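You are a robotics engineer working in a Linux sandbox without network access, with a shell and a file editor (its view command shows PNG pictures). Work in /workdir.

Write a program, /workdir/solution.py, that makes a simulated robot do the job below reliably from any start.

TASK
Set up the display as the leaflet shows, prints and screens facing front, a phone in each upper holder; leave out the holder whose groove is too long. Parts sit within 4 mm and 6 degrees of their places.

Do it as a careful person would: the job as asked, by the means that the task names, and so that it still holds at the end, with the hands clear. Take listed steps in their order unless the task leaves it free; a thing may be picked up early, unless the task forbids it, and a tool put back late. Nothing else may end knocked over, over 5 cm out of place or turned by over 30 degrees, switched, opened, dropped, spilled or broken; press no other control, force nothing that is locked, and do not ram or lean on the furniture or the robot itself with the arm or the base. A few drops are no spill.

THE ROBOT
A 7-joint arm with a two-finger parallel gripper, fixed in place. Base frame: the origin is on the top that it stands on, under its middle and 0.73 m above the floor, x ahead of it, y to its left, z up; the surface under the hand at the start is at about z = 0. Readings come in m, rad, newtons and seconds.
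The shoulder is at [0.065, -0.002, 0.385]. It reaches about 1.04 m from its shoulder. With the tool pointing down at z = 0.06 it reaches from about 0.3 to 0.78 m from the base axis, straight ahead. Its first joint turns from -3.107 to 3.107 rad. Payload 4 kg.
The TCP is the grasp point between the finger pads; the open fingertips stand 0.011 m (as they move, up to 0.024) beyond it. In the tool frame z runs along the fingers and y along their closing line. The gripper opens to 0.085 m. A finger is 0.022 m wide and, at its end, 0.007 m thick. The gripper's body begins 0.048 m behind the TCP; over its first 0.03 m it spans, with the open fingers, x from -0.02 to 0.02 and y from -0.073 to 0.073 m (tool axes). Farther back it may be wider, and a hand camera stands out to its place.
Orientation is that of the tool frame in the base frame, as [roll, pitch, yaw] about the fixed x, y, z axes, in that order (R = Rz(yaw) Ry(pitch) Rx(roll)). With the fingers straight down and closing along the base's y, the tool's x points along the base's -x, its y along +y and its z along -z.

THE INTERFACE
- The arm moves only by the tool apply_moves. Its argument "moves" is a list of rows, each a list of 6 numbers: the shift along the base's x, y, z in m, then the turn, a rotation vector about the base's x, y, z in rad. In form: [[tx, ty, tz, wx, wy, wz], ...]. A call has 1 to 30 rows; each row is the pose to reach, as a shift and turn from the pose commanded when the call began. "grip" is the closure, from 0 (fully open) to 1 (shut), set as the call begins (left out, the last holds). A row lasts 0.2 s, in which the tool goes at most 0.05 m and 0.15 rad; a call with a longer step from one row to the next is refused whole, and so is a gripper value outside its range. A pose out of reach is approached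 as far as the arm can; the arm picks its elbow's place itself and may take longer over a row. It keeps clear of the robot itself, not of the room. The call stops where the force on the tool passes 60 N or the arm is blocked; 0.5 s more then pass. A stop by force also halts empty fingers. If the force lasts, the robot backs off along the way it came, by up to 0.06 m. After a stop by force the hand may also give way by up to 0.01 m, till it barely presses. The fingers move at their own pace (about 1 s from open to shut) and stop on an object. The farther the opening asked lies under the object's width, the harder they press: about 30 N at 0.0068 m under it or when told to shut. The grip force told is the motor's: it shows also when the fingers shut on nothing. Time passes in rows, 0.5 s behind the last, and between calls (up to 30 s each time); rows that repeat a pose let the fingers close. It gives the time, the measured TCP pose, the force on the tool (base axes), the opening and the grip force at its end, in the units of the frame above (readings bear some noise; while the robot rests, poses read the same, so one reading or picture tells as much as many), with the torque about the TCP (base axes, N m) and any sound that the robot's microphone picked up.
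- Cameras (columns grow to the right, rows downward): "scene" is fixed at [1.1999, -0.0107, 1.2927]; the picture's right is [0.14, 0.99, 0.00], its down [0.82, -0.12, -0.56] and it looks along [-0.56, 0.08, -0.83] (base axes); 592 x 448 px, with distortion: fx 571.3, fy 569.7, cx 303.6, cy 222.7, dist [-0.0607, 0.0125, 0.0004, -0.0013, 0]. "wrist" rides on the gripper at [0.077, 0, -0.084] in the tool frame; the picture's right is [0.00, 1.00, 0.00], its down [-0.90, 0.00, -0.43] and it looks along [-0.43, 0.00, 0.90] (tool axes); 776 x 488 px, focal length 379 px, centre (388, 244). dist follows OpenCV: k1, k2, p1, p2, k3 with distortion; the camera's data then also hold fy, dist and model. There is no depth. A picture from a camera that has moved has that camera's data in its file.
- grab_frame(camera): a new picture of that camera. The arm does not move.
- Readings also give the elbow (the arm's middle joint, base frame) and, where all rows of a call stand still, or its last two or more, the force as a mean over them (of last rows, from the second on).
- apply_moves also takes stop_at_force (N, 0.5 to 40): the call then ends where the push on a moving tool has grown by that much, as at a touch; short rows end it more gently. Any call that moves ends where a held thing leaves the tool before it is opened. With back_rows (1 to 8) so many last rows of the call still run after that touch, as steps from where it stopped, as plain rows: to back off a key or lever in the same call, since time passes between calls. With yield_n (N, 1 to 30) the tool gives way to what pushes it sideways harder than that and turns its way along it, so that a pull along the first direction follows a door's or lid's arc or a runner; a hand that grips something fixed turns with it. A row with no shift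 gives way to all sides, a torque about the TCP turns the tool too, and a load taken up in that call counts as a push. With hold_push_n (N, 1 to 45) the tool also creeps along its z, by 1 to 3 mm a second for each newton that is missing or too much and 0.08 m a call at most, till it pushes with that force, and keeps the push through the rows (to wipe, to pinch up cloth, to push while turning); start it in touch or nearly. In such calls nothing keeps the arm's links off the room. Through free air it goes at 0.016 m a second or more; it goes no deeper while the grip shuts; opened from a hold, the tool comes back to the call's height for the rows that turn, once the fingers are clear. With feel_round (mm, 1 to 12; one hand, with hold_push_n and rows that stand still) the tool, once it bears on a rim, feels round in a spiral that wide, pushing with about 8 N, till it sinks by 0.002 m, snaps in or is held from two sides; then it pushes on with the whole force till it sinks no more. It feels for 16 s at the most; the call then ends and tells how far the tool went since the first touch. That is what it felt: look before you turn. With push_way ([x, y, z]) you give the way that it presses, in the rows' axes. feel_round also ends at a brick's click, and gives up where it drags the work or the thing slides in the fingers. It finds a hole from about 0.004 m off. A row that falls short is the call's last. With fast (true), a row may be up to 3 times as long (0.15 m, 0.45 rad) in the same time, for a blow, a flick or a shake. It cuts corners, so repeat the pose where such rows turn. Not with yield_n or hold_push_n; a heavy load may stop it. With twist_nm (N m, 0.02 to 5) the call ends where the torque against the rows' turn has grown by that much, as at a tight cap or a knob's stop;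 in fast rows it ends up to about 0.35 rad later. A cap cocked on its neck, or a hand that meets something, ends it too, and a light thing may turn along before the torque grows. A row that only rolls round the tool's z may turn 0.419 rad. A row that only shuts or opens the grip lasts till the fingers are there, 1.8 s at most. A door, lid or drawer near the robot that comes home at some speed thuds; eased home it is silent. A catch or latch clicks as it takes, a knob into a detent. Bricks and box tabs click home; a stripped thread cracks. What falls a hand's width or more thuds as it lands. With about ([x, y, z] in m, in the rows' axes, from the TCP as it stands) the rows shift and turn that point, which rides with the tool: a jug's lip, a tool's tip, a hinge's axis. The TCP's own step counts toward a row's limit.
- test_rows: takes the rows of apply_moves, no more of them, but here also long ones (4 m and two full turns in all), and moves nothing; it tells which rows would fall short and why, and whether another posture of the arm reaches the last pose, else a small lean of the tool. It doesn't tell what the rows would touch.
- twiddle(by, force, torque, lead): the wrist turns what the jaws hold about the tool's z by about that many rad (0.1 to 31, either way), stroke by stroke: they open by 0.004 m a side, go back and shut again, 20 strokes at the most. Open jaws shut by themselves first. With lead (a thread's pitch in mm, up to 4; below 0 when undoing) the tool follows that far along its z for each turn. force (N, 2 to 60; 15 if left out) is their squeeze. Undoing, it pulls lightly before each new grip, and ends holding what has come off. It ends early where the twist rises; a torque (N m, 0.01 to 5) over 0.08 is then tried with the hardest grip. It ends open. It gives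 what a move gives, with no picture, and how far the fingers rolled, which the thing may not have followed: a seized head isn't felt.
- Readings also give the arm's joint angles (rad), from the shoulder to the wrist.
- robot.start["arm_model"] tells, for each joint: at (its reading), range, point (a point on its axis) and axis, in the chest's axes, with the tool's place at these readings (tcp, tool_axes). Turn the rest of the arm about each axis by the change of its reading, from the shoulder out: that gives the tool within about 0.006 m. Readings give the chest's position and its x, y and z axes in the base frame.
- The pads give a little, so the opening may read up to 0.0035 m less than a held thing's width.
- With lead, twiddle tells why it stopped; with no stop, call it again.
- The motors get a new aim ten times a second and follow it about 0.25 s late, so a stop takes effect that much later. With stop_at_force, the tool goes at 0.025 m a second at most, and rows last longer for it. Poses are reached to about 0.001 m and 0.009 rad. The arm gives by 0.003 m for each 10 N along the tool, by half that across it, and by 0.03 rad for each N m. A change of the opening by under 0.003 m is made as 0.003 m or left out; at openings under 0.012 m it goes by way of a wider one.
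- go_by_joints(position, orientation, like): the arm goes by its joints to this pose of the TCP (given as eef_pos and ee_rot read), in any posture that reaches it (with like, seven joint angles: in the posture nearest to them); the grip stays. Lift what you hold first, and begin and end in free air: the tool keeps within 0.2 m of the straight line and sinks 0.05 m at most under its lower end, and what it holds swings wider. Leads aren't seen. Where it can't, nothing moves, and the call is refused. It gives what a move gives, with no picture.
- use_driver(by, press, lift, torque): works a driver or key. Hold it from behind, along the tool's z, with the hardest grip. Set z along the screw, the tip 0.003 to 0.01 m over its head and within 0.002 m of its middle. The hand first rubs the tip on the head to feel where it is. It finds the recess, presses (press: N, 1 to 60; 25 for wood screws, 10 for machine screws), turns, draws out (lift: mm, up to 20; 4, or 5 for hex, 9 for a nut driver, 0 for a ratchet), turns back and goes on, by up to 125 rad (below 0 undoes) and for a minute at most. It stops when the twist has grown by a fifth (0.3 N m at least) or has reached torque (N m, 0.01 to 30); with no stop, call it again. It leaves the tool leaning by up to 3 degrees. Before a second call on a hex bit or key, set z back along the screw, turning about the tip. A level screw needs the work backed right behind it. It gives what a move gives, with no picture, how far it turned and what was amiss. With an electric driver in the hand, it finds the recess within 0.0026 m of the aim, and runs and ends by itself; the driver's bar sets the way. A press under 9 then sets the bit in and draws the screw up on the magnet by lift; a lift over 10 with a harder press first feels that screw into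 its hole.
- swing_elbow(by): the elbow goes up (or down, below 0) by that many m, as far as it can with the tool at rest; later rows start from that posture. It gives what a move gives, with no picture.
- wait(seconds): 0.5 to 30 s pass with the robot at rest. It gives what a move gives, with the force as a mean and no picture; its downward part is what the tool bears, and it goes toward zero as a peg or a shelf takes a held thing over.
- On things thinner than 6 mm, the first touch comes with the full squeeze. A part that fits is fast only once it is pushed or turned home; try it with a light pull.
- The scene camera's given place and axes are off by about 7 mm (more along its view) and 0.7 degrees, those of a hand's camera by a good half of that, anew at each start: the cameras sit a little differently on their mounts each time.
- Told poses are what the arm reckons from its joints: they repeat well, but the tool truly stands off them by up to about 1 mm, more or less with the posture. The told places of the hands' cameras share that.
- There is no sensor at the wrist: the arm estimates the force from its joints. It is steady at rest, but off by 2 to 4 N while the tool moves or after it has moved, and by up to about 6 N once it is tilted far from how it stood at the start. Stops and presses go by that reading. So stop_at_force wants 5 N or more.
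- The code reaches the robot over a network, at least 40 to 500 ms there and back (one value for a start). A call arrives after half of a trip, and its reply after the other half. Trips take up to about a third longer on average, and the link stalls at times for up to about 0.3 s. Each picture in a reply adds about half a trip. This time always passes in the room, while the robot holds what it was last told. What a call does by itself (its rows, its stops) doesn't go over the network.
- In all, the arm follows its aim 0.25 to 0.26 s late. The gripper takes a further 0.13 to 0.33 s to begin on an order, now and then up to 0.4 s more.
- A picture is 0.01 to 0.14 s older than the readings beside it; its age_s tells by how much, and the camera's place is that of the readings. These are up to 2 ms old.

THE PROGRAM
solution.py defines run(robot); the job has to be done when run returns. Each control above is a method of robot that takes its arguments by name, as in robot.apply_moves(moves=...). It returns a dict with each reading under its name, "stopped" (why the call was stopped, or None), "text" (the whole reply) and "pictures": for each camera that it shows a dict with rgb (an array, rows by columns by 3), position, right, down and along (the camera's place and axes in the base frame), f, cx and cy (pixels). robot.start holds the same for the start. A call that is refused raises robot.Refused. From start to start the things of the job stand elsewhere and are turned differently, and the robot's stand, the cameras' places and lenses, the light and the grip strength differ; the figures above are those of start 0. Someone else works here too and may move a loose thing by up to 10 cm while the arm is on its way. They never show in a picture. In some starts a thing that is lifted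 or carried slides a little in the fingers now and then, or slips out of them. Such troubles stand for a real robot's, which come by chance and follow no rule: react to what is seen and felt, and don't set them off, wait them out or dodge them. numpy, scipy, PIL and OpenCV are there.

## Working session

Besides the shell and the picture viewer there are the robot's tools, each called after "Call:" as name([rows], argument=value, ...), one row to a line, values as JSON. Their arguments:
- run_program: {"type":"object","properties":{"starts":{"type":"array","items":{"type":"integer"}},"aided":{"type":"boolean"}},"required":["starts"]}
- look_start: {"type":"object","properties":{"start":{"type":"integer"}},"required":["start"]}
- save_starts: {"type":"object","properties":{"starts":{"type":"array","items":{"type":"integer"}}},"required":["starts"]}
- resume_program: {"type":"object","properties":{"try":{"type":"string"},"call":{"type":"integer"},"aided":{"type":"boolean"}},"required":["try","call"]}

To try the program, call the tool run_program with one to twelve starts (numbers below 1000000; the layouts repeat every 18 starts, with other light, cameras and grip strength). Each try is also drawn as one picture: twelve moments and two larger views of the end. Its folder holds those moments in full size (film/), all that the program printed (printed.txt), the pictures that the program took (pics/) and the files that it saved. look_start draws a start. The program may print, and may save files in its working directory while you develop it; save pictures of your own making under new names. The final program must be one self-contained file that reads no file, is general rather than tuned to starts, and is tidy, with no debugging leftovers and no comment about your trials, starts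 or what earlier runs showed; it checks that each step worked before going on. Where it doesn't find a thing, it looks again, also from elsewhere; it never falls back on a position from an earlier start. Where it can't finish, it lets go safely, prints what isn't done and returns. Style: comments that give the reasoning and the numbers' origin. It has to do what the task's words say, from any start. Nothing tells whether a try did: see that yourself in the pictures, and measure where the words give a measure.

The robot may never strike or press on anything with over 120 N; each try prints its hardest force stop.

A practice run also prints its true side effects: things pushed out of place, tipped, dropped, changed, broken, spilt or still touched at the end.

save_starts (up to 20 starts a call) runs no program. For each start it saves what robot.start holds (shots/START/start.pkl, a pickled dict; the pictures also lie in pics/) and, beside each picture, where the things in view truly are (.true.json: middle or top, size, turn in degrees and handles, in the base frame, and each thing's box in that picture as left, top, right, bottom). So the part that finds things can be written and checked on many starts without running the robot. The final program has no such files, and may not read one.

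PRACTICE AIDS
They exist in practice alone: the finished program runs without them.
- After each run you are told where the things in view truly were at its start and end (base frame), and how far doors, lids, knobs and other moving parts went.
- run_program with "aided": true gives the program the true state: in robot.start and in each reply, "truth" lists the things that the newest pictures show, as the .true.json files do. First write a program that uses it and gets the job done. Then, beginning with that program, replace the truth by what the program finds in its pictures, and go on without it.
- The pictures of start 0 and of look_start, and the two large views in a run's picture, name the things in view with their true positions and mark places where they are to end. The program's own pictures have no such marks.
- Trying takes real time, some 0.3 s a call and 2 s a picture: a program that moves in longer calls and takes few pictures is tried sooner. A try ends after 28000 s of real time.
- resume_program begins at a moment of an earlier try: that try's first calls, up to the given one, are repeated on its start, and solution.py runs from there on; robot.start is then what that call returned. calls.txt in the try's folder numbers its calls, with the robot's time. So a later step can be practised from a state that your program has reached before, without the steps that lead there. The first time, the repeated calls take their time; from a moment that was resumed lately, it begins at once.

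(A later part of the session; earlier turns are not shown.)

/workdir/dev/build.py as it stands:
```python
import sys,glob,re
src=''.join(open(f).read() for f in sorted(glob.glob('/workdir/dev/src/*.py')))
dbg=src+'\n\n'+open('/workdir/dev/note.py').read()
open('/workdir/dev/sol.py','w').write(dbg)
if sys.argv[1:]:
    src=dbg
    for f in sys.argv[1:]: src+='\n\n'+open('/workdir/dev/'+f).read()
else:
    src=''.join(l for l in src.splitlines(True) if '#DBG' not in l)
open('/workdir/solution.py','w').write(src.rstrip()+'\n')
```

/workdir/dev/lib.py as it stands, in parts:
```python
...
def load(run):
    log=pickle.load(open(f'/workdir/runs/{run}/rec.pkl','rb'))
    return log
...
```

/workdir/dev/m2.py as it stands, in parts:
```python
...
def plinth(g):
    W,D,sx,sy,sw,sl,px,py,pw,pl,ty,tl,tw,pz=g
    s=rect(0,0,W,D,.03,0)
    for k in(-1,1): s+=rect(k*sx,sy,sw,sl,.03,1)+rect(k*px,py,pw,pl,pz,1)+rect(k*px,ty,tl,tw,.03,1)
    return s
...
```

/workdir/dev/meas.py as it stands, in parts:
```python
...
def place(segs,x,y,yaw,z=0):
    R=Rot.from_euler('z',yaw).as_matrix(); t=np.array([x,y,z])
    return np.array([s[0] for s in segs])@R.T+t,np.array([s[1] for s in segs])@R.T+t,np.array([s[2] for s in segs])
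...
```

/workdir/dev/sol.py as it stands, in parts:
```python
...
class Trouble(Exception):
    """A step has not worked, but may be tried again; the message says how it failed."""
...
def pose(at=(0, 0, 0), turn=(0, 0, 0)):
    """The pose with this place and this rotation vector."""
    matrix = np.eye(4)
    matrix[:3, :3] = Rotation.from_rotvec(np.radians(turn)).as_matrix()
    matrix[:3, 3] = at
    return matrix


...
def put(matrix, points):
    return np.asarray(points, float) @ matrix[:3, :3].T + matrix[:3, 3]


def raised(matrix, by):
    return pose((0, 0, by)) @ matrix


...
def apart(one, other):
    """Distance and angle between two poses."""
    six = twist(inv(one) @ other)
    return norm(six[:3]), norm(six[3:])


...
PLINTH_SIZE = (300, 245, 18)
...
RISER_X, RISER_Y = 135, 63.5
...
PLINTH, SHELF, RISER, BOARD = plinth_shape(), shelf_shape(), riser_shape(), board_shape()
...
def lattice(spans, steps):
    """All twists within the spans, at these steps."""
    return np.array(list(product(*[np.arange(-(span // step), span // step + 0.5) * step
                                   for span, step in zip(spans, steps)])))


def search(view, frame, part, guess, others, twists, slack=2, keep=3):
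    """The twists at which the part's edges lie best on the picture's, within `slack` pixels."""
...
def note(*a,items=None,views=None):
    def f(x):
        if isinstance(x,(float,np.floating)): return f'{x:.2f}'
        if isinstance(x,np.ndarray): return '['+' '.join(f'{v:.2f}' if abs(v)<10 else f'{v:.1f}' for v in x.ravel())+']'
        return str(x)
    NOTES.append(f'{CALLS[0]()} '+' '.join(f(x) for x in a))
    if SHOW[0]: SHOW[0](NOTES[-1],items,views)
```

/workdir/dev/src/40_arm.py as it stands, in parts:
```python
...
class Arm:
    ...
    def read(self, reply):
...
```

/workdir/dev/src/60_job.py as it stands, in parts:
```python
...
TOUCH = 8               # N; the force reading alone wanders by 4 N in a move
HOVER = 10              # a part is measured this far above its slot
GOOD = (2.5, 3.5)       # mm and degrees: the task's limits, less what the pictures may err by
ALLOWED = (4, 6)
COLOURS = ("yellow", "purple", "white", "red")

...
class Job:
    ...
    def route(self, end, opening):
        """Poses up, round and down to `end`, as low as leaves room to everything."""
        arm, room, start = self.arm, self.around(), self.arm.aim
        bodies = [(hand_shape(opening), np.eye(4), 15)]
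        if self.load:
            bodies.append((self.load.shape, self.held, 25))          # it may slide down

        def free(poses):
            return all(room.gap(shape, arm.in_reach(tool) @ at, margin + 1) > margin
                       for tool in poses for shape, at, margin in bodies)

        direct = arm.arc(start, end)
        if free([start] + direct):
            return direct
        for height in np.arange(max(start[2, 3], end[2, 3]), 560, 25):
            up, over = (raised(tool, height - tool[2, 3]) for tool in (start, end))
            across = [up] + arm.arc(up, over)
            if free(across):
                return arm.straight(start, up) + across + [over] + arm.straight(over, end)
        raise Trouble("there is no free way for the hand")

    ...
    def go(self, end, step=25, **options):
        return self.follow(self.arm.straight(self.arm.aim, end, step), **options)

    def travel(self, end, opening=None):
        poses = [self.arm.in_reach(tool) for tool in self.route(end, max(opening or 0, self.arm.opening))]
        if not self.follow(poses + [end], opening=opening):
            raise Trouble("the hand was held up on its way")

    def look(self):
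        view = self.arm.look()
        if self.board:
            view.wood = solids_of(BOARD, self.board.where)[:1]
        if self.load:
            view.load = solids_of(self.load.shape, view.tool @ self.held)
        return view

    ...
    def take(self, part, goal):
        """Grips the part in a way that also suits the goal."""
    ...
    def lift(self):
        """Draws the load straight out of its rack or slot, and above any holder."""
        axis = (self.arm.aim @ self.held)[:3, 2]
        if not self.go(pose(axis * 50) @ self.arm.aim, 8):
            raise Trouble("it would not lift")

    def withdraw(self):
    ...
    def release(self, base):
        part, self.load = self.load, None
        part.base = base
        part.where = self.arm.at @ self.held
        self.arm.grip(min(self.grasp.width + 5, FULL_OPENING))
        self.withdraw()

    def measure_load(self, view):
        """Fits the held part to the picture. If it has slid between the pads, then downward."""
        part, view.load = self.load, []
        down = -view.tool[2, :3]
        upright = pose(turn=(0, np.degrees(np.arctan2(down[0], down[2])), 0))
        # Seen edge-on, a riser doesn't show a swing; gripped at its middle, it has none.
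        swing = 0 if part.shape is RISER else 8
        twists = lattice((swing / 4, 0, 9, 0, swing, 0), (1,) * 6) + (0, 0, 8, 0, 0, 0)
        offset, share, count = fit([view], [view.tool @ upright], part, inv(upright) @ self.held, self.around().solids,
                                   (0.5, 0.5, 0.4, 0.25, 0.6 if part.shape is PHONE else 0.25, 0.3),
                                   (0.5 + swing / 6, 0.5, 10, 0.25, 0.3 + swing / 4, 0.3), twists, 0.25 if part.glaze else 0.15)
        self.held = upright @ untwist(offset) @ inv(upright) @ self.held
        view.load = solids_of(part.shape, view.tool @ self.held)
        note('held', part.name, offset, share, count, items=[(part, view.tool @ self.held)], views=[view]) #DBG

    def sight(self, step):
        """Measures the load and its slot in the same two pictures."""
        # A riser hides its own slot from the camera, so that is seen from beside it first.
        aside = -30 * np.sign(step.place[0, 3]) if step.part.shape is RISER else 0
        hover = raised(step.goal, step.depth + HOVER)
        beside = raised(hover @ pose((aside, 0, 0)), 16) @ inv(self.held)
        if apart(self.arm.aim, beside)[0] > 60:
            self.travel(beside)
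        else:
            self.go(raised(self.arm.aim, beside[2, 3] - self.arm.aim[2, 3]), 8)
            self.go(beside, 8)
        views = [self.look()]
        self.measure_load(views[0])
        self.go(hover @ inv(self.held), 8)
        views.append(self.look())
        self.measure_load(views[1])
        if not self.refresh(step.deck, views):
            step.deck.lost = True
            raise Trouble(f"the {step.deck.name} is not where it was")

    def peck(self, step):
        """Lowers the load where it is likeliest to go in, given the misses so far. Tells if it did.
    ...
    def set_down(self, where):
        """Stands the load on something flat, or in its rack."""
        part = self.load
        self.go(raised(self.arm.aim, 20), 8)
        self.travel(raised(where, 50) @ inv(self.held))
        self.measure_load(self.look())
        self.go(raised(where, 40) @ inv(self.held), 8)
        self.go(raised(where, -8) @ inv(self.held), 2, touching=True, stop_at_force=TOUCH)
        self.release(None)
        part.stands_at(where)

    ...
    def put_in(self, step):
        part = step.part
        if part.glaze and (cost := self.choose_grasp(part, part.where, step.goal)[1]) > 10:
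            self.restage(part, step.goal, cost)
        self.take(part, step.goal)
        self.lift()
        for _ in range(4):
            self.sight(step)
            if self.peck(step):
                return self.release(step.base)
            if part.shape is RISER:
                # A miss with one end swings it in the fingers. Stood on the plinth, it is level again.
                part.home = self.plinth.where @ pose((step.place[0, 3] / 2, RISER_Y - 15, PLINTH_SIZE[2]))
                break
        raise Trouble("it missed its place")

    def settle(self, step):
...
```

Call:
run_program(starts=[12,10], aided=true)

```text
start 12: the program ran to its end; ended at 392 s after 221 calls; force stops 1, the hardest at 60 N; side effects: none; picture: runs/025_start12/film.png
truly, at the start (base frame, m): display riser middle [0.419, -0.048, 0.057], turned 135.0 degrees; display riser middle [0.378, -0.007, 0.057], turned 135.0 degrees; display shelf middle [0.624, -0.09, 0.029], turned -130.0 degrees; green sign middle [0.467, 0.038, 0.062], turned 135.0 degrees; dummy phone middle [0.058, 0.291, 0.085], turned 135.0 degrees; yellow phone holder middle [0.159, 0.35, 0.033], turned 45.0 degrees; yellow name tile middle [0.59, 0.105, 0.027], turned 135.0 degrees; dummy phone middle [-0.023, 0.373, 0.085], turned 135.0 degrees; purple phone holder middle [0.173, 0.492, 0.033], turned 45.0 degrees; purple name tile middle [0.537, 0.158, 0.027], turned 135.0 degrees; white phone holder middle [0.237, 0.428, 0.033], turned 45.0 degrees; white name tile middle [0.548, 0.063, 0.027], turned 135.0 degrees; red phone holder middle [0.045, 0.472, 0.032], turned -37.0 degrees; red name tile middle [0.495, 0.116, 0.027], turned 135.0 degrees; display plinth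 middle [0.295, 0.189, 0.021], turned 135.0 degrees; display ware board middle [0.309, 0.203, 0.021], turned 135.0 degrees
truly, at the end (base frame, m): display riser middle [0.363, 0.064, 0.062], turned 135.0 degrees; display riser middle [0.172, 0.255, 0.062], turned 135.0 degrees; display shelf middle [0.624, -0.09, 0.029], turned -130.0 degrees; green sign middle [0.467, 0.038, 0.062], turned 135.0 degrees; dummy phone middle [0.058, 0.291, 0.085], turned 135.0 degrees; yellow phone holder middle [0.159, 0.35, 0.033], turned 45.0 degrees; yellow name tile middle [0.59, 0.105, 0.027], turned 135.0 degrees; dummy phone middle [-0.023, 0.373, 0.085], turned 135.0 degrees; purple phone holder middle [0.173, 0.492, 0.033], turned 45.0 degrees; purple name tile middle [0.537, 0.158, 0.027], turned 135.0 degrees; white phone holder middle [0.237, 0.428, 0.033], turned 45.0 degrees; white name tile middle [0.548, 0.063, 0.027], turned 135.0 degrees; red phone holder middle [0.045, 0.472, 0.032], turned -37.0 degrees; red name tile middle [0.495, 0.116, 0.027], turned 135.0 degrees; display plinth middle [0.312, 0.204, 0.021], turned 135.0 degrees; display ware board middle [0.309, 0.203, 0.021], turned 135.0 degrees
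err 0 0 ok True 47 down [0.00 0.00 0.00] [0.13 0.82 0.02] [0.16 -0.08 0.14] [-1.00 -0.20 -0.80] False []
err 0 1 ok True 65 down [0.00 0.00 0.00] [0.47 0.07 0.70] [0.26 -0.14 0.14] [-1.10 1.80 -1.10] False []
err 0 -1 ok False 86 down [0.00 0.00 0.00] [-1.94 3.79 28.6] [1.20 -0.67 0.35] [-1.20 3.10 -0.30] False []
err 0.9 0 ok True 110 down [0.00 0.00 0.00] [-0.53 0.30 0.19] [0.34 0.09 -0.18] [-0.70 0.70 -1.60] False []
err -0.9 0 ok True 128 down [0.00 0.00 0.00] [0.99 -0.17 0.70] [0.26 -0.31 0.22] [-3.10 3.20 0.50] False []
err 0 2 ok True 146 down [0.00 0.00 0.00] [0.10 -1.42 0.61] [-0.33 0.10 -0.02] [-0.10 0.40 -0.70] False []
err 0 0 ok True 164 down [0.00 0.00 0.00] [0.11 -0.22 -0.08] [0.06 0.00 -0.05] [-1.50 2.00 -0.60] False []
err 0 -1.5 ok True 182 down [0.00 0.00 0.00] [0.14 1.34 -0.15] [0.23 -0.09 -0.16] [-2.70 -1.40 0.00] False []
err 1.3 0.5 ok True 200 down [0.00 0.00 0.00] [-0.83 -0.05 -0.25] [-0.12 0.12 -0.08] [-0.30 0.70 0.50] False []
err -1.3 -0.5 ok True 218 down [0.00 0.00 0.00] [0.72 0.07 -0.31] [-0.19 -0.19 0.19] [-1.90 2.80 2.40] False []

start 10: the program ran to its end; ended at 399 s after 203 calls; force stops 0; side effects: none; picture: runs/025_start10/film.png
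truly, at the start (base frame, m): display riser middle [0.383, 0.058, 0.057], turned 135.0 degrees; display riser middle [0.342, 0.099, 0.057], turned 135.0 degrees; display shelf middle [0.534, 0.049, 0.029], turned -135.0 degrees; green sign middle [0.431, 0.144, 0.062], turned 135.0 degrees; dummy phone middle [0.022, 0.397, 0.085], turned 135.0 degrees; yellow phone holder middle [0.124, 0.456, 0.033], turned 45.0 degrees; yellow name tile middle [0.555, 0.212, 0.027], turned 135.0 degrees; dummy phone middle [-0.059, 0.479, 0.085], turned 135.0 degrees; purple phone holder middle [0.138, 0.598, 0.033], turned 45.0 degrees; purple name tile middle [0.502, 0.265, 0.027], turned 135.0 degrees; white phone holder middle [0.194, 0.529, 0.033], turned 152.0 degrees; white name tile middle [0.513, 0.169, 0.027], turned 135.0 degrees; red phone holder middle [-0.004, 0.583, 0.032], turned 45.0 degrees; red name tile middle [0.46, 0.222, 0.027], turned 135.0 degrees; display leaflet middle [0.32, -0.169, 0.133], turned 133.0 degrees
truly, at the end (base frame, m): display riser middle [0.311, 0.155, 0.062], turned 135.0 degrees; display riser middle [0.119, 0.345, 0.062], turned 135.0 degrees; display shelf middle [0.534, 0.049, 0.029], turned -135.0 degrees; green sign middle [0.431, 0.144, 0.062], turned 135.0 degrees; dummy phone middle [0.022, 0.397, 0.085], turned 135.0 degrees; yellow phone holder middle [0.124, 0.456, 0.033], turned 45.0 degrees; yellow name tile middle [0.555, 0.212, 0.027], turned 135.0 degrees; dummy phone middle [-0.059, 0.479, 0.085], turned 135.0 degrees; purple phone holder middle [0.138, 0.598, 0.033], turned 45.0 degrees; purple name tile middle [0.502, 0.265, 0.027], turned 135.0 degrees; white phone holder middle [0.194, 0.529, 0.033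], turned 152.0 degrees; white name tile middle [0.513, 0.169, 0.027], turned 135.0 degrees; red phone holder middle [-0.004, 0.583, 0.032], turned 45.0 degrees; red name tile middle [0.46, 0.222, 0.027], turned 135.0 degrees; display plinth middle [0.26, 0.295, 0.021], turned 135.0 degrees; display ware board middle [0.274, 0.309, 0.021], turned 135.0 degrees
err 0 0 ok True 38 down [0.00 0.00 0.00] [-0.09 -0.35 0.25] [-0.01 0.29 0.09] [0.20 -0.50 2.50] False []
err 0 1 ok True 56 down [0.00 0.00 0.00] [0.11 -0.56 0.29] [0.09 -0.08 0.07] [-0.10 0.10 -0.20] False []
err 0 -1 ok True 74 down [0.00 0.00 0.00] [-0.23 0.12 0.58] [0.18 0.29 0.07] [-0.20 0.90 -0.60] False []
err 0.9 0 ok True 92 down [0.00 0.00 0.00] [-0.12 0.83 -0.86] [0.16 0.14 0.02] [0.90 -1.00 1.40] False []
err -0.9 0 ok True 110 down [0.00 0.00 0.00] [0.74 0.08 0.39] [0.29 -0.25 -0.13] [-1.60 0.50 0.40] False []
err 0 2 ok True 128 down [0.00 0.00 0.00] [0.28 -0.87 -0.35] [-0.12 0.03 -0.05] [2.30 1.70 -0.70] False []
err 0 0 ok True 146 down [0.00 0.00 0.00] [0.08 0.27 -0.19] [0.07 0.17 -0.07] [-0.60 -2.00 0.70] False []
err 0 -1.5 ok True 164 down [0.00 0.00 0.00] [-0.53 0.23 -0.78] [-0.12 0.09 0.06] [0.00 0.10 1.00] False []
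err 1.3 0.5 ok True 182 down [0.00 0.00 0.00] [-0.92 0.34 0.06] [0.29 0.30 0.02] [1.00 -1.70 0.20] False []
err -1.3 -0.5 ok True 200 down [0.00 0.00 0.00] [0.77 0.33 0.07] [-0.33 -0.11 -0.05] [-1.30 0.50 0.10] False []
```

```bash
cd /workdir/dev; cat > t20.py <<'EOF'
from lib import *
log=load(sys.argv[1]); a,b=int(sys.argv[2]),int(sys.argv[3])
for i in range(a,b+1):
    n,k,r=log[i]
    print(i,n,{x:y for x,y in k.items() if x!='moves'},len(k.get('moves',[])), np.array(k['moves'][-1][:3])*1e3 if 'moves' in k else '', np.array(r.get('eef_pos',[0]))*1e3, r.get('force'), r.get('wrist_torque'), r.get('width'), r.get('clock'), (r.get('stopped') or '')[:300])
    for t in r.get('truth') or []:
        if len(sys.argv)>4 and sys.argv[4] in t['name']: print('     ',t['name'],t['centre'],t['yaw'],t['tilt'])
EOF
python3 t20.py 025_start12 78 90 riser; grep -E "^(7[0-9]|8[0-9]|9[0-9]) " ../runs/025_start12/notes.txt | cut -c1-250
```

```text
78 apply_moves {} 4 [ 19.79 -23.25  -2.77] [191.6 233.1 127.2] [-1.3, 3.0, 1.0] [-0.14, -0.1, 0.17] 0.0095 165.4 
      display riser [0.419, -0.048, 0.057] 135.0 0
      display riser [0.182, 0.244, 0.069] 135.0 22
79 grab_frame {'camera': 'wrist'} 0  [0.] None None None None 
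      display riser [0.419, -0.048, 0.057] 135.0 0
      display riser [0.182, 0.244, 0.069] 135.0 22
80 apply_moves {} 5 [-20.3   22.03 -14.61] [173.7 251.3 119.6] [-1.0, 0.7, 1.9] [0.27, 0.17, 0.15] 0.0085 167.4 stopped in row 5: the force on the tool passed its limit at 60 N (the readings are from after the stop); the commanded pose is now the measured one
      display riser [0.419, -0.048, 0.057] 135.0 0
      display riser [0.172, 0.253, 0.062] 135.0 4
81 apply_moves {} 3 [0. 0. 0.] [173.7 251.5 119.5] [-1.3, 0.5, 1.4] [0.26, 0.16, 0.18] 0.0085 168.6 
      display riser [0.419, -0.048, 0.057] 135.0 0
      display riser [0.172, 0.253, 0.062] 135.0 3
82 grab_frame {'camera': 'wrist'} 0  [0.] None None None None 
      display riser [0.419, -0.048, 0.057] 135.0 0
      display riser [0.172, 0.253, 0.062] 135.0 3
83 apply_moves {'stop_at_force': 16} 24 [ -0.76   5.15 -20.47] [173.3 253.  119.6] [-1.7, 2.5, 0.4] [-0.04, 0.28, 0.15] 0.0079 170.3 stopped in row 2: the force on the tool changed by as much as was asked; the commanded pose now lies on the row's line, as far along as the tool got
      display riser [0.419, -0.048, 0.057] 135.0 0
      display riser [0.172, 0.254, 0.062] 135.0 2
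84 apply_moves {} 3 [0. 0. 0.] [173.2 253.  119.6] [-1.2, 2.4, -0.2] [-0.02, 0.26, 0.15] 0.0079 171.5 
      display riser [0.419, -0.048, 0.057] 135.0 0
      display riser [0.172, 0.254, 0.062] 135.0 2
85 apply_moves {'stop_at_force': 8} 23 [ -0.36   3.45 -33.47] [173.2 253.  119.7] [-1.5, 2.7, -0.1] [0.06, 0.25, 0.16] 0.0079 172.8 stopped in row 4: the force on the tool changed by as much as was asked; the commanded pose now lies on the row's line, as far along as the tool got
      display riser [0.419, -0.048, 0.057] 135.0 0
      display riser [0.172, 0.254, 0.062] 135.0 2
86 apply_moves {} 3 [0. 0. 0.] [173.3 252.9 119.7] [-1.2, 3.1, -0.3] [0.06, 0.23, 0.19] 0.0079 174.0 
      display riser [0.419, -0.048, 0.057] 135.0 0
      display riser [0.172, 0.254, 0.062] 135.0 2
87 apply_moves {} 3 [ 0.  0. 20.] [173.  252.7 140.1] [-1.4, 1.1, -2.0] [0.01, -0.16, 0.07] 0.0079 175.2 
      display riser [0.419, -0.048, 0.057] 135.0 0
      display riser [0.173, 0.254, 0.082] 135.0 1
88 apply_moves {} 14 [ 57.27 -34.51  14.27] [230.2 218.  153.5] [-0.5, 0.6, 1.0] [-0.03, -0.08, 0.24] 0.0079 178.7 
      display riser [0.419, -0.048, 0.057] 135.0 0
      display riser [0.231, 0.219, 0.096] 134.0 2
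89 grab_frame {'camera': 'wrist'} 0  [0.] None None None None 
      display riser [0.419, -0.048, 0.057] 135.0 0
      display riser [0.231, 0.219, 0.096] 134.0 2
90 apply_moves {} 2 [-0.36  0.12 -9.64] [230.5 218.2 144.5] [-0.7, -0.2, 0.4] [0.23, -0.01, 0.16] 0.0079 180.0 
      display riser [0.419, -0.048, 0.057] 135.0 0
      display riser [0.231, 0.22, 0.086] 134.0 2
70 fit riser [-0.29 0.92 0.05 0.02 0.12 0.01] 0.95 124
74 gripped 12.10 [0.00 1.60 -0.40] [0.19 -0.08 -0.35 0.21 0.03 -0.01]
79 held riser [-0.00 0.01 0.01 0.00 0.00 0.01] 0.03 79
80 STOP stopped in row 5: the force on the tool passed its limit at 60 N (the readings are from after the stop); the commanded pose is now the measured one
82 held riser [0.07 -0.43 -0.00 0.15 0.01 -0.11] 0.36 88
82 fit plinth [0.25 0.08 0.09 -0.02 -0.02 -0.07] 0.84 257
86 down [0.00 0.00 0.00] [-1.94 3.79 28.6] [1.20 -0.67 0.35] [-1.20 3.10 -0.30]
89 held riser [0.35 0.28 0.03 -0.06 0.08 0.14] 0.39 83
95 grasp riser 0.00 [0.00 0.00 74.0] -90.00 0.00
97 fit riser [-0.68 -1.03 0.03 -0.00 0.18 -0.19] 0.93 188
```

```bash
cd /workdir/dev; python3 t20.py 025_start12 72 78 riser | grep -v "0.419"; for r in 024_start3 024_start12 024_start10 025_start12 025_start10; do python3 events.py $r; done 2>&1 | cut -c1-200 | head -70
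```

```text
72 apply_moves {'stop_at_force': 8} 10 [  0.2   -0.04 -39.97] [172.1 255.   91.5] [0.3, 0.8, -0.5] [0.03, 0.05, 0.13] 0.0212 156.8 
      display riser [0.171, 0.255, 0.062] 135.0 0
73 apply_moves {'grip': 0.9529411764705882} 1 [0. 0. 0.] [171.7 255.3  91.4] [-0.1, 1.4, -0.4] [0.07, 0.06, 0.14] 0.0121 158.4 
      display riser [0.171, 0.255, 0.062] 135.0 0
74 apply_moves {} 1 [0. 0. 0.] [171.7 255.3  91.4] [0.0, 1.6, -0.4] [0.11, 0.03, 0.15] 0.0121 159.2 
      display riser [0.171, 0.255, 0.062] 135.0 0
75 apply_moves {} 7 [-0.07  0.09 50.  ] [171.7 254.9 141.4] [-0.2, 0.3, -2.6] [0.09, -0.03, 0.06] 0.0079 161.8 
      display riser [0.171, 0.254, 0.08] 135.0 1
76 apply_moves {} 2 [  0.     0.   -11.31] [173.5 257.8 132.8] [2.1, 3.7, 5.7] [-0.05, -0.23, 0.2] 0.0079 162.8 
      display riser [0.172, 0.256, 0.072] 135.0 3
77 apply_moves {} 3 [0. 0. 0.] [173.4 257.6 132.8] [2.0, 3.6, 5.3] [-0.06, -0.22, 0.24] 0.0079 164.0 
      display riser [0.172, 0.256, 0.072] 135.0 3
78 apply_moves {} 4 [ 19.79 -23.25  -2.77] [191.6 233.1 127.2] [-1.3, 3.0, 1.0] [-0.14, -0.1, 0.17] 0.0095 165.4 
      display riser [0.182, 0.244, 0.069] 135.0 22
== 024_start3 268
  28 MOVED display plinth [260. 224.  21.] 135.0 0 -> [276. 241.  21.] 135.0 0 hand at 71 80
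== 024_start12 490
  28 MOVED display plinth [295. 189.  21.] 135.0 0 -> [313. 207.  21.] 135.0 0 hand at 72 81
  111 IN HAND display riser [ 1.9  0.6 24.5] w 12.1 z 101.0 tilt 0 0
  204 IN HAND display riser [ -3.6   3.9 124.8] w 2.9 z 57.0 tilt 0 0
  290 IN HAND green sign [ 2.8 -0.1 -0.1] w 85.1 z 165.0 tilt 1 5
== 024_start10 330
== 025_start12 222
  28 MOVED display plinth [295. 189.  21.] 135.0 0 -> [311. 204.  21.] 135.0 0 hand at 73 80
  75 IN HAND display riser [-0.2  0.3 32. ] w 7.9 z 80.0 tilt 0 1
  78 IN HAND display riser [  3.3 -14.4  -2.5] w 9.5 z 69.0 tilt 3 22
  80 IN HAND display riser [-1.  12.1 -0.7] w 8.5 z 62.0 tilt 22 4
  102 IN HAND display riser [-0.6  0.4  3.3] w 12.1 z 122.0 tilt 0 0
== 025_start10 204
```

```bash
cd /workdir/dev; python3 - <<'EOF'
def sub(f,a,b):
    s=open(f).read(); assert s.count(a)==1,(f,a,s.count(a)); open(f,'w').write(s.replace(a,b))
J='src/60_job.py'
sub(J,'''        """Draws the load straight out of its rack or slot, and above any holder."""
        axis = (self.arm.aim @ self.held)[:3, 2]
        if not self.go(pose(axis * 50) @ self.arm.aim, 8):
            raise Trouble("it would not lift")
''','''        """Draws the load straight out of its rack or slot, until a picture shows it above any holder."""
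        start = self.arm.aim @ self.held
        for _ in range(4):
            missing = CLEAR - (inv(start) @ self.arm.aim @ self.held)[2, 3]
            if missing < 5:
                return
            if not self.go(pose(start[:3, 2] * missing) @ self.arm.aim, 8):
                break
            self.check_load(self.look())
        raise Trouble("it would not lift")
''')
sub(J,'''HOVER = 10              # a part is measured this far above its slot
''','''HOVER = 10              # a part is measured this far above its slot
SLIDE = 40              # no part can slide farther down in the fingers and still be held
CLEAR = 50              # a part this far up is out of any rack, and higher than a holder
''')
sub(J,'''            bodies.append((self.load.shape, self.held, 25))          # it may slide down
''','''            bodies.append((self.load.shape, self.held, 25))
''')
sub(J,'''        """Fits the held part to the picture. If it has slid between the pads, then downward."""''',
'''        """Fits the held part to the picture; if it has slid between the pads, then downward.
        Tells whether it was found."""''')
sub(J,'''        twists = lattice((swing / 4, 0, 9, 0, swing, 0), (1,) * 6) + (0, 0, 8, 0, 0, 0)
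''','''        twists = lattice((swing / 4, 0, SLIDE / 2, 0, swing, 0), (1,) * 6) + (0, 0, SLIDE / 2 - 1, 0, 0, 0)
''')
sub(J,'''(0.5 + swing / 6, 0.5, 10, 0.25,''','''(0.5 + swing / 6, 0.5, 20, 0.25,''')
sub(J,'''        note('held', part.name, offset, share, count, items=[(part, view.tool @ self.held)], views=[view]) #DBG
''','''        note('held', part.name, offset, share, count, items=[(part, view.tool @ self.held)], views=[view]) #DBG
        return share > 0.4

    def check_load(self, view):
        """Measures the load, and makes sure that it is still held by the same faces."""
        if not self.measure_load(view) or self.arm.opening < self.grasp.width - 3:
            raise Trouble("it has turned or slid too far in the fingers")
''')
sub(J,'''        beside = raised(hover @ pose((aside, 0, 0)), 16) @ inv(self.held)
        if apart(self.arm.aim, beside)[0] > 60:
            self.travel(beside)
        else:
            self.go(raised(self.arm.aim, beside[2, 3] - self.arm.aim[2, 3]), 8)
            self.go(beside, 8)
        views = [self.look()]
        self.measure_load(views[0])
        self.go(hover @ inv(self.held), 8)
        views.append(self.look())
        self.measure_load(views[1])
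''','''        beside = raised(step.goal @ pose((aside, 0, 0)), step.depth + SLIDE) @ inv(self.held)
        if apart(self.arm.aim, beside)[0] > 70:
            self.travel(beside)
        else:
            self.go(raised(self.arm.aim, beside[2, 3] - self.arm.aim[2, 3]), 8)
            self.go(beside, 8)
        views = [self.look()]
        self.check_load(views[0])
        self.go(hover @ inv(self.held), 4, stop_at_force=2 * TOUCH)
        views.append(self.look())
        self.check_load(views[1])
''')
sub(J,'''        self.take(part, step.goal)
        self.lift()
        for _ in range(4):
            self.sight(step)
            if self.peck(step):
                return self.release(step.base)
            if part.shape is RISER:
                # A miss with one end swings it in the fingers. Stood on the plinth, it is level again.
                part.home = self.plinth.where @ pose((step.place[0, 3] / 2, RISER_Y - 15, PLINTH_SIZE[2]))
                break
        raise Trouble("it missed its place")
''','''        self.take(part, step.goal)
        if part.shape is RISER:
            # A miss swings it in the fingers. Stood on the plinth, it is level again.
            part.home = self.plinth.where @ pose((step.place[0, 3] / 2, RISER_Y - 15, PLINTH_SIZE[2]))
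        self.lift()
        for _ in range(1 if part.shape is RISER else 4):
            self.sight(step)
            if self.peck(step):
                return self.release(step.base)
        raise Trouble("it missed its place")
''')
sub(J,'''        self.go(raised(self.arm.aim, 20), 8)
        self.travel(raised(where, 50) @ inv(self.held))
        self.measure_load(self.look())
        self.go(raised(where, 40) @ inv(self.held), 8)
        self.go(raised(where, -8)''','''        self.go(raised(self.arm.aim, 20), 8)
        self.travel(raised(where, CLEAR) @ inv(self.held))
        self.measure_load(self.look())
        self.go(raised(where, SLIDE) @ inv(self.held), 8)
        self.go(raised(where, -8)''')
EOF
cat > verdict.py <<'EOF'
"""verdict.py runs...: the last truth seen of each thing, relative to the plinth; and the run's notable notes"""
from lib import *
import re,os
WANT=[('display riser',135,63.5,61.5),('display riser',-135,63.5,61.5),('display shelf',0,63.5,112),('green sign',0,63.5,165),
 ('yellow phone holder',-85,75.5,125),('purple phone holder',85,75.5,125),('white phone holder',-60,-50,47.5),('red phone holder',60,-50,47.5),
 ('yellow name tile',-85,17.5,114),('purple name tile',85,17.5,114),('white name tile',-60,-108,37),('red name tile',60,-108,37),('dummy phone',-85,90,179),('dummy phone',85,90,179)]
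for run in sys.argv[1:]:
    log=load(run); seen=[t for n,k,r in log for t in r.get('truth') or []]
    pl=[t for t in seen if t['name']=='display plinth'][-1]; K=inv(pose((*np.array(pl['centre'][:2])*1e3,0),(0,0,pl['yaw'])))
    out=[]
    for name,x,y,z in WANT:
        c=[(t,put(K,np.array(t['centre'])*1e3)-(x,y,z)) for t in seen if t['name']==name]
        c=[e for e in c if name not in('display riser','dummy phone') or norm(e[1])<60]
        if not c: out.append(f'{name} MISSING'); continue
        t,d=c[-1]; yaw=(t['yaw']-pl['yaw']+45)%90-45; tilt=t['tilt']-(20 if 'dummy' in name else 0)
        if norm(d)>2.4 or abs(yaw)>2 or abs(tilt)>2: out.append(f'{name} {d.round(1)} yaw {yaw:.0f} tilt {t["tilt"]}')
    print('==',run,len(log),'; '.join(out) or 'all within 2.4 mm / 2 deg')
    for l in open(f'/workdir/runs/{run}/notes.txt'):
        if re.search('TROUBLE|STOP|SOUND|REFUSED|LOW EL',l): print('   ',l.strip()[:150])
EOF
python3 build.py hook.py
```

```text
(no output)
```

Call:
run_program(starts=[15,12,22,23,27,35], aided=true)

```text
start 15: the program ran to its end; ended at 462 s after 270 calls; force stops 0; side effects: none; picture: runs/026_start15/film.png
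truly, at the start (base frame, m): display riser middle [0.212, -0.28, 0.057], turned 90.0 degrees; display riser middle [0.212, -0.222, 0.057], turned 90.0 degrees; display shelf middle [0.362, -0.472, 0.028], turned -180.0 degrees; green sign middle [0.307, -0.253, 0.062], turned 90.0 degrees; dummy phone middle [0.197, 0.215, 0.085], turned 90.0 degrees; yellow phone holder middle [0.297, 0.199, 0.033], turned -119.0 degrees; yellow name tile middle [0.442, -0.293, 0.027], turned 90.0 degrees; dummy phone middle [0.197, 0.33, 0.085], turned 90.0 degrees; purple phone holder middle [0.42, 0.275, 0.033], turned 0.0 degrees; purple name tile middle [0.442, -0.218, 0.027], turned 90.0 degrees; white phone holder middle [0.42, 0.185, 0.033], turned 0.0 degrees; white name tile middle [0.382, -0.293, 0.027], turned 90.0 degrees; red phone holder middle [0.31, 0.365, 0.032], turned 0.0 degrees; red name tile middle [0.382, -0.218, 0.027], turned 90.0 degrees; display plinth middle [0.292, -0.025, 0.021], turned 90.0 degrees; display ware board middle [0.312, -0.025, 0.021], turned 90.0 degrees
truly, at the end (base frame, m): display riser middle [0.228, -0.16, 0.062], turned 90.0 degrees; display riser middle [0.228, 0.11, 0.062], turned 90.0 degrees; display shelf middle [0.365, -0.474, 0.028], turned -180.0 degrees; green sign middle [0.307, -0.253, 0.062], turned 90.0 degrees; dummy phone middle [0.197, 0.215, 0.085], turned 90.0 degrees; yellow phone holder middle [0.297, 0.199, 0.033], turned -119.0 degrees; yellow name tile middle [0.442, -0.293, 0.027], turned 90.0 degrees; dummy phone middle [0.197, 0.33, 0.085], turned 90.0 degrees; purple phone holder middle [0.42, 0.275, 0.033], turned 0.0 degrees; purple name tile middle [0.442, -0.218, 0.027], turned 90.0 degrees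; white phone holder middle [0.42, 0.185, 0.033], turned 0.0 degrees; white name tile middle [0.382, -0.293, 0.027], turned 90.0 degrees; red phone holder middle [0.31, 0.365, 0.032], turned 0.0 degrees; red name tile middle [0.382, -0.218, 0.027], turned 90.0 degrees; display leaflet middle [-0.002, -0.397, 0.133], turned 84.0 degrees
shelf: there is no free way for the hand
shelf: there is no free way for the hand
shelf: there is no free way for the hand
shelf: there is no free way for the hand
shelf: there is no free way for the hand
shelf: there is no free way for the hand
shelf: there is no free way for the hand
shelf: there is no free way for the hand
shelf: there is no free way for the hand
shelf: there is no free way for the hand
shelf: there is no free way for the hand
shelf: there is no free way for the hand
Stopped: the shelf does not get to its place
Not in place: shelf, sign, yellow holder, purple holder, white holder, red holder, yellow name tile, purple name tile, white name tile, red name tile, phone, phone.

start 12: the program ran to its end; ended at 986 s after 534 calls; force stops 0; side effects: none; picture: runs/026_start12/film.png
truly, at the start (base frame, m): display riser middle [0.419, -0.048, 0.057], turned 135.0 degrees; display riser middle [0.378, -0.007, 0.057], turned 135.0 degrees; display shelf middle [0.624, -0.09, 0.029], turned -130.0 degrees; green sign middle [0.467, 0.038, 0.062], turned 135.0 degrees; dummy phone middle [0.058, 0.291, 0.085], turned 135.0 degrees; yellow phone holder middle [0.159, 0.35, 0.033], turned 45.0 degrees; yellow name tile middle [0.59, 0.105, 0.027], turned 135.0 degrees; dummy phone middle [-0.023, 0.373, 0.085], turned 135.0 degrees; purple phone holder middle [0.173, 0.492, 0.033], turned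 45.0 degrees; purple name tile middle [0.537, 0.158, 0.027], turned 135.0 degrees; white phone holder middle [0.237, 0.428, 0.033], turned 45.0 degrees; white name tile middle [0.548, 0.063, 0.027], turned 135.0 degrees; red phone holder middle [0.045, 0.472, 0.032], turned -37.0 degrees; red name tile middle [0.495, 0.116, 0.027], turned 135.0 degrees; display plinth middle [0.295, 0.189, 0.021], turned 135.0 degrees; display ware board middle [0.309, 0.203, 0.021], turned 135.0 degrees
truly, at the end (base frame, m): display riser middle [0.363, 0.066, 0.061], turned 135.0 degrees; display riser middle [0.172, 0.256, 0.061], turned 135.0 degrees; display shelf middle [0.268, 0.161, 0.112], turned 135.0 degrees; green sign middle [0.268, 0.162, 0.165], turned 135.0 degrees; dummy phone middle [0.312, 0.085, 0.179], turned 135.0 degrees; yellow phone holder middle [0.322, 0.095, 0.125], turned 45.0 degrees; yellow name tile middle [0.361, 0.134, 0.114], turned 135.0 degrees; dummy phone middle [0.192, 0.206, 0.179], turned 135.0 degrees; purple phone holder middle [0.202, 0.218, 0.125], turned 45.0 degrees; purple name tile middle [0.241, 0.254, 0.114], turned 135.0 degrees; white phone holder middle [0.391, 0.2, 0.048], turned 44.0 degrees; white name tile middle [0.431, 0.24, 0.037], turned 135.0 degrees; red phone holder middle [0.306, 0.284, 0.047], turned 45.0 degrees; red name tile middle [0.346, 0.325, 0.037], turned 135.0 degrees; display plinth middle [0.312, 0.206, 0.021], turned 135.0 degrees; display ware board middle [0.309, 0.203, 0.021], turned 135.0 degrees
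grasp suits both places
purple holder: no grasp suits both places
purple holder: no grasp suits both places
purple holder: no grasp suits both places
purple holder: no grasp suits both places
purple holder: no grasp suits both places
purple holder: no grasp suits both places
purple holder: no grasp suits both places
purple holder: no grasp suits both places
purple holder: no grasp suits both places
yellow holder: no grasp suits both places
yellow holder: no grasp suits both places
yellow holder: no grasp suits both places
yellow holder: no grasp suits both places
yellow holder: no grasp suits both places
yellow holder: no grasp suits both places
yellow holder: no grasp suits both places
yellow holder: no grasp suits both places
yellow holder: no grasp suits both places
yellow holder: no grasp suits both places
yellow holder: no grasp suits both places
yellow holder: no grasp suits both places
purple holder: no grasp suits both places
purple holder: no grasp suits both places
purple holder: no grasp suits both places
purple holder: no grasp suits both places
purple holder: no grasp suits both places
purple holder: no grasp suits both places
purple holder: no grasp suits both places
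purple holder: no grasp suits both places
purple holder: no grasp suits both places
purple holder: no grasp suits both places
purple holder: no grasp suits both places
purple holder: no grasp suits both places
yellow holder: no grasp suits both places
yellow holder: no grasp suits both places
yellow holder: no grasp suits both places
yellow holder: no grasp suits both places
yellow holder: no grasp suits both places
yellow holder: no grasp suits both places
yellow holder: no grasp suits both places
yellow holder: no grasp suits both places
yellow holder: no grasp suits both places
yellow holder: no grasp suits both places
yellow holder: no grasp suits both places
yellow holder: no grasp suits both places
purple holder: no grasp suits both places
purple holder: no grasp suits both places
purple holder: no grasp suits both places
purple holder: no grasp suits both places
purple holder: no grasp suits both places
purple holder: no grasp suits both places
purple holder: no grasp suits both places
purple holder: no grasp suits both places
purple holder: no grasp suits both places
purple holder: no grasp suits both places
purple holder: no grasp suits both places
purple holder: no grasp suits both places
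Stopped: the purple holder does not get to its place
Not in place: purple holder.

start 22: the program ran to its end; ended at 785 s after 375 calls; force stops 0; side effects: none; picture: runs/026_start22/film.png
truly, at the start (base frame, m): display riser middle [0.212, -0.33, 0.057], turned 90.0 degrees; display riser middle [0.212, -0.272, 0.057], turned 90.0 degrees; display shelf middle [0.339, -0.496, 0.029], turned 21.0 degrees; green sign middle [0.307, -0.303, 0.062], turned 90.0 degrees; dummy phone middle [0.197, 0.165, 0.085], turned 90.0 degrees; yellow phone holder middle [0.31, 0.135, 0.033], turned 0.0 degrees; yellow name tile middle [0.442, -0.343, 0.027], turned 90.0 degrees; dummy phone middle [0.197, 0.28, 0.085], turned 90.0 degrees; purple phone holder middle [0.391, 0.217, 0.033], turned -11.0 degrees; purple name tile middle [0.442, -0.268, 0.027], turned 90.0 degrees; white phone holder middle [0.42, 0.135, 0.033], turned 0.0 degrees; white name tile middle [0.382, -0.343, 0.027], turned 90.0 degrees; red phone holder middle [0.297, 0.316, 0.032], turned -46.0 degrees; red name tile middle [0.382, -0.268, 0.027], turned 90.0 degrees; display plinth middle [0.292, -0.075, 0.021], turned 90.0 degrees; display ware board middle [0.312, -0.075, 0.021], turned 90.0 degrees
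truly, at the end (base frame, m): display riser middle [0.229, 0.06, 0.061], turned 90.0 degrees; display shelf middle [0.23, -0.075, 0.112], turned 90.0 degrees; green sign middle [0.23, -0.075, 0.165], turned 90.0 degrees; dummy phone middle [0.205, -0.163, 0.179], turned 90.0 degrees; yellow phone holder middle [0.219, -0.162, 0.125], turned 0.0 degrees; yellow name tile middle [0.276, -0.16, 0.114], turned 90.0 degrees; dummy phone middle [0.228, 0.01, 0.182], turned 92.0 degrees; purple phone holder middle [0.219, 0.01, 0.125], turned 1.0 degrees; purple name tile middle [0.276, 0.01, 0.114], turned 90.0 degrees; white phone holder middle [0.344, -0.135, 0.048], turned 0.0 degrees; white name tile middle [0.401, -0.135, 0.037], turned 90.0 degrees; red phone holder middle [0.343, -0.015, 0.047], turned 0.0 degrees; red name tile middle [0.401, -0.016, 0.037], turned 90.0 degrees; display plinth middle [0.292, -0.075, 0.021], turned 90.0 degrees; display ware board middle [0.312, -0.075, 0.021], turned 90.0 degrees
rasp suits both places
yellow holder: no grasp suits both places
yellow holder: no grasp suits both places
yellow holder: no grasp suits both places
yellow holder: no grasp suits both places
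yellow holder: no grasp suits both places
yellow holder: no grasp suits both places
yellow holder: no grasp suits both places
yellow holder: no grasp suits both places
yellow holder: no grasp suits both places
yellow holder: no grasp suits both places
yellow holder: no grasp suits both places
yellow holder: no grasp suits both places
yellow holder: no grasp suits both places
yellow holder: no grasp suits both places
yellow holder: no grasp suits both places
yellow holder: no grasp suits both places
yellow holder: no grasp suits both places
yellow holder: no grasp suits both places
yellow holder: no grasp suits both places
yellow holder: no grasp suits both places
yellow holder: no grasp suits both places
yellow holder: no grasp suits both places
yellow holder: no grasp suits both places
yellow holder: no grasp suits both places
yellow holder: no grasp suits both places
yellow holder: no grasp suits both places
yellow holder: no grasp suits both places
yellow holder: no grasp suits both places
yellow holder: no grasp suits both places
yellow holder: no grasp suits both places
yellow holder: no grasp suits both places
yellow holder: no grasp suits both places
yellow holder: no grasp suits both places
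yellow holder: no grasp suits both places
purple holder: no grasp suits both places
purple holder: no grasp suits both places
purple holder: no grasp suits both places
purple holder: no grasp suits both places
purple holder: no grasp suits both places
purple holder: no grasp suits both places
purple holder: no grasp suits both places
purple holder: no grasp suits both places
purple holder: no grasp suits both places
purple holder: no grasp suits both places
purple holder: no grasp suits both places
purple holder: no grasp suits both places
purple holder: no grasp suits both places
purple holder: no grasp suits both places
purple holder: no grasp suits both places
purple holder: no grasp suits both places
purple holder: no grasp suits both places
purple holder: no grasp suits both places
purple holder: no grasp suits both places
purple holder: no grasp suits both places
purple holder: no grasp suits both places
purple holder: no grasp suits both places
purple holder: no grasp suits both places
purple holder: no grasp suits both places
Stopped: plate lost
Not in place: phone.

start 23: the program ran to its end; ended at 471 s after 271 calls; force stops 0; side effects: none; picture: runs/026_start23/film.png
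truly, at the start (base frame, m): display riser middle [0.212, -0.28, 0.057], turned 90.0 degrees; display riser middle [0.212, -0.222, 0.057], turned 90.0 degrees; display shelf middle [0.312, -0.393, 0.029], turned 180.0 degrees; green sign middle [0.307, -0.253, 0.062], turned 90.0 degrees; dummy phone middle [0.197, 0.215, 0.085], turned 90.0 degrees; yellow phone holder middle [0.31, 0.185, 0.033], turned 0.0 degrees; yellow name tile middle [0.442, -0.293, 0.027], turned 90.0 degrees; dummy phone middle [0.197, 0.33, 0.085], turned 90.0 degrees; purple phone holder middle [0.42, 0.275, 0.033], turned 0.0 degrees; purple name tile middle [0.442, -0.218, 0.027], turned 90.0 degrees; white phone holder middle [0.42, 0.185, 0.033], turned 0.0 degrees; white name tile middle [0.382, -0.293, 0.027], turned 90.0 degrees; red phone holder middle [0.304, 0.376, 0.032], turned -92.0 degrees; red name tile middle [0.382, -0.218, 0.027], turned 90.0 degrees; display plinth middle [0.292, -0.025, 0.021], turned 90.0 degrees; display ware board middle [0.312, -0.025, 0.021], turned 90.0 degrees
truly, at the end (base frame, m): display riser middle [0.228, -0.16, 0.062], turned 90.0 degrees; display riser middle [0.229, 0.11, 0.062], turned 90.0 degrees; display shelf middle [0.313, -0.394, 0.029], turned -180.0 degrees; green sign middle [0.307, -0.253, 0.062], turned 90.0 degrees; dummy phone middle [0.197, 0.215, 0.085], turned 90.0 degrees; yellow phone holder middle [0.31, 0.185, 0.033], turned 0.0 degrees; yellow name tile middle [0.442, -0.293, 0.027], turned 90.0 degrees; dummy phone middle [0.197, 0.33, 0.085], turned 90.0 degrees; purple phone holder middle [0.42, 0.275, 0.033], turned 0.0 degrees; purple name tile middle [0.442, -0.218, 0.027], turned 90.0 degrees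; white phone holder middle [0.42, 0.185, 0.033], turned 0.0 degrees; white name tile middle [0.382, -0.293, 0.027], turned 90.0 degrees; red phone holder middle [0.304, 0.376, 0.032], turned -92.0 degrees; red name tile middle [0.382, -0.218, 0.027], turned 90.0 degrees
shelf: there is no free way for the hand
shelf: there is no free way for the hand
shelf: there is no free way for the hand
shelf: there is no free way for the hand
shelf: there is no free way for the hand
shelf: there is no free way for the hand
shelf: there is no free way for the hand
shelf: there is no free way for the hand
shelf: there is no free way for the hand
shelf: there is no free way for the hand
shelf: there is no free way for the hand
shelf: there is no free way for the hand
Stopped: the shelf does not get to its place
Not in place: shelf, sign, yellow holder, purple holder, white holder, red holder, yellow name tile, purple name tile, white name tile, red name tile, phone, phone.

start 27: the program ran to its end; ended at 1037 s after 547 calls; force stops 0; side effects: none; picture: runs/026_start27/film.png
truly, at the start (base frame, m): display riser middle [0.212, -0.38, 0.057], turned 90.0 degrees; display riser middle [0.212, -0.322, 0.057], turned 90.0 degrees; display shelf middle [0.357, -0.55, 0.029], turned 169.0 degrees; green sign middle [0.307, -0.353, 0.062], turned 90.0 degrees; dummy phone middle [0.197, 0.115, 0.085], turned 90.0 degrees; yellow phone holder middle [0.31, 0.085, 0.033], turned 0.0 degrees; yellow name tile middle [0.442, -0.393, 0.027], turned 90.0 degrees; dummy phone middle [0.197, 0.23, 0.085], turned 90.0 degrees; purple phone holder middle [0.388, 0.179, 0.033], turned 102.0 degrees; purple name tile middle [0.442, -0.318, 0.027], turned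 90.0 degrees; white phone holder middle [0.42, 0.085, 0.033], turned 0.0 degrees; white name tile middle [0.382, -0.393, 0.027], turned 90.0 degrees; red phone holder middle [0.31, 0.265, 0.032], turned 0.0 degrees; red name tile middle [0.382, -0.318, 0.027], turned 90.0 degrees; display plinth middle [0.292, -0.125, 0.021], turned 90.0 degrees; display ware board middle [0.312, -0.125, 0.021], turned 90.0 degrees
truly, at the end (base frame, m): display riser middle [0.23, -0.26, 0.061], turned 90.0 degrees; display riser middle [0.23, 0.01, 0.061], turned 90.0 degrees; display shelf middle [0.23, -0.124, 0.112], turned 90.0 degrees; green sign middle [0.231, -0.124, 0.165], turned 90.0 degrees; dummy phone middle [0.204, -0.21, 0.179], turned 91.0 degrees; yellow phone holder middle [0.219, -0.211, 0.125], turned 0.0 degrees; yellow name tile middle [0.277, -0.209, 0.114], turned 90.0 degrees; dummy phone middle [0.209, -0.038, 0.179], turned 91.0 degrees; purple phone holder middle [0.224, -0.037, 0.125], turned 1.0 degrees; purple name tile middle [0.277, -0.039, 0.114], turned 90.0 degrees; white phone holder middle [0.344, -0.184, 0.048], turned -1.0 degrees; white name tile middle [0.401, -0.185, 0.037], turned 90.0 degrees; red phone holder middle [0.343, -0.064, 0.047], turned -1.0 degrees; red name tile middle [0.401, -0.065, 0.037], turned 90.0 degrees; display plinth middle [0.293, -0.125, 0.021], turned 90.0 degrees; display ware board middle [0.312, -0.125, 0.021], turned 90.0 degrees
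purple holder: no grasp suits both places
purple holder: no grasp suits both places
purple holder: no grasp suits both places
purple holder: no grasp suits both places
purple holder: no grasp suits both places
purple holder: no grasp suits both places
purple holder: no grasp suits both places
purple holder: no grasp suits both places
purple holder: no grasp suits both places
purple holder: no grasp suits both places
purple holder: no grasp suits both places
purple holder: no grasp suits both places
yellow holder: no grasp suits both places
yellow holder: no grasp suits both places
yellow holder: no grasp suits both places
yellow holder: no grasp suits both places
yellow holder: no grasp suits both places
yellow holder: no grasp suits both places
yellow holder: no grasp suits both places
yellow holder: no grasp suits both places
yellow holder: no grasp suits both places
yellow holder: no grasp suits both places
yellow holder: no grasp suits both places
yellow holder: no grasp suits both places
purple holder: no grasp suits both places
purple holder: no grasp suits both places
purple holder: no grasp suits both places
purple holder: no grasp suits both places
purple holder: no grasp suits both places
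purple holder: no grasp suits both places
purple holder: no grasp suits both places
purple holder: no grasp suits both places
purple holder: no grasp suits both places
purple holder: no grasp suits both places
purple holder: no grasp suits both places
purple holder: no grasp suits both places
Stopped: the purple holder does not get to its place
Not in place: purple holder.

start 35: the program ran to its end; ended at 1156 s after 669 calls; force stops 0; side effects: none; picture: runs/026_start35/film.png
truly, at the start (base frame, m): display riser middle [0.212, -0.38, 0.057], turned 90.0 degrees; display riser middle [0.212, -0.322, 0.057], turned 90.0 degrees; display shelf middle [0.312, -0.493, 0.029], turned 180.0 degrees; green sign middle [0.307, -0.353, 0.062], turned 90.0 degrees; dummy phone middle [0.197, 0.115, 0.085], turned 90.0 degrees; yellow phone holder middle [0.31, 0.085, 0.033], turned 0.0 degrees; yellow name tile middle [0.442, -0.393, 0.027], turned 90.0 degrees; dummy phone middle [0.197, 0.23, 0.085], turned 90.0 degrees; purple phone holder middle [0.42, 0.175, 0.033], turned 0.0 degrees; purple name tile middle [0.442, -0.318, 0.027], turned 90.0 degrees; white phone holder middle [0.42, 0.085, 0.033], turned 0.0 degrees; white name tile middle [0.382, -0.393, 0.027], turned 90.0 degrees; red phone holder middle [0.31, 0.265, 0.032], turned 0.0 degrees; red name tile middle [0.382, -0.318, 0.027], turned 90.0 degrees; display plinth middle [0.292, -0.125, 0.021], turned 90.0 degrees; display ware board middle [0.312, -0.125, 0.021], turned 90.0 degrees
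truly, at the end (base frame, m): display riser middle [0.229, -0.26, 0.061], turned 90.0 degrees; display riser middle [0.229, 0.01, 0.061], turned 90.0 degrees; display shelf middle [0.23, -0.125, 0.112], turned 90.0 degrees; green sign middle [0.23, -0.125, 0.165], turned 90.0 degrees; dummy phone middle [0.206, -0.213, 0.179], turned 90.0 degrees; yellow phone holder middle [0.221, -0.212, 0.125], turned -1.0 degrees; yellow name tile middle [0.277, -0.21, 0.114], turned 90.0 degrees; dummy phone middle [0.205, -0.042, 0.179], turned 94.0 degrees; purple phone holder middle [0.221, -0.039, 0.125], turned 4.0 degrees; purple name tile middle [0.276, -0.04, 0.114], turned 90.0 degrees; white phone holder middle [0.344, -0.185, 0.048], turned -1.0 degrees; white name tile middle [0.401, -0.186, 0.037], turned 90.0 degrees; red phone holder middle [0.34, -0.065, 0.047], turned 0.0 degrees; red name tile middle [0.401, -0.065, 0.037], turned 90.0 degrees; display plinth middle [0.292, -0.125, 0.021], turned 90.0 degrees; display ware board middle [0.312, -0.125, 0.021], turned 90.0 degrees
purple holder: no grasp suits both places
purple holder: no grasp suits both places
purple holder: no grasp suits both places
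purple holder: no grasp suits both places
purple holder: no grasp suits both places
purple holder: no grasp suits both places
purple holder: no grasp suits both places
purple holder: no grasp suits both places
purple holder: no grasp suits both places
purple holder: no grasp suits both places
purple holder: no grasp suits both places
purple holder: no grasp suits both places
yellow holder: no grasp suits both places
yellow holder: no grasp suits both places
yellow holder: no grasp suits both places
yellow holder: no grasp suits both places
yellow holder: no grasp suits both places
yellow holder: no grasp suits both places
yellow holder: no grasp suits both places
yellow holder: no grasp suits both places
yellow holder: no grasp suits both places
yellow holder: no grasp suits both places
yellow holder: no grasp suits both places
yellow holder: no grasp suits both places
purple holder: no grasp suits both places
purple holder: no grasp suits both places
purple holder: no grasp suits both places
purple holder: no grasp suits both places
purple holder: no grasp suits both places
purple holder: no grasp suits both places
purple holder: no grasp suits both places
purple holder: no grasp suits both places
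purple holder: no grasp suits both places
purple holder: no grasp suits both places
purple holder: no grasp suits both places
purple holder: no grasp suits both places
yellow holder: no grasp suits both places
yellow holder: no grasp suits both places
yellow holder: no grasp suits both places
yellow holder: no grasp suits both places
yellow holder: no grasp suits both places
yellow holder: no grasp suits both places
yellow holder: no grasp suits both places
yellow holder: no grasp suits both places
yellow holder: no grasp suits both places
yellow holder: no grasp suits both places
yellow holder: no grasp suits both places
yellow holder: no grasp suits both places
Stopped: the yellow holder does not get to its place
Not in place: yellow holder.
```

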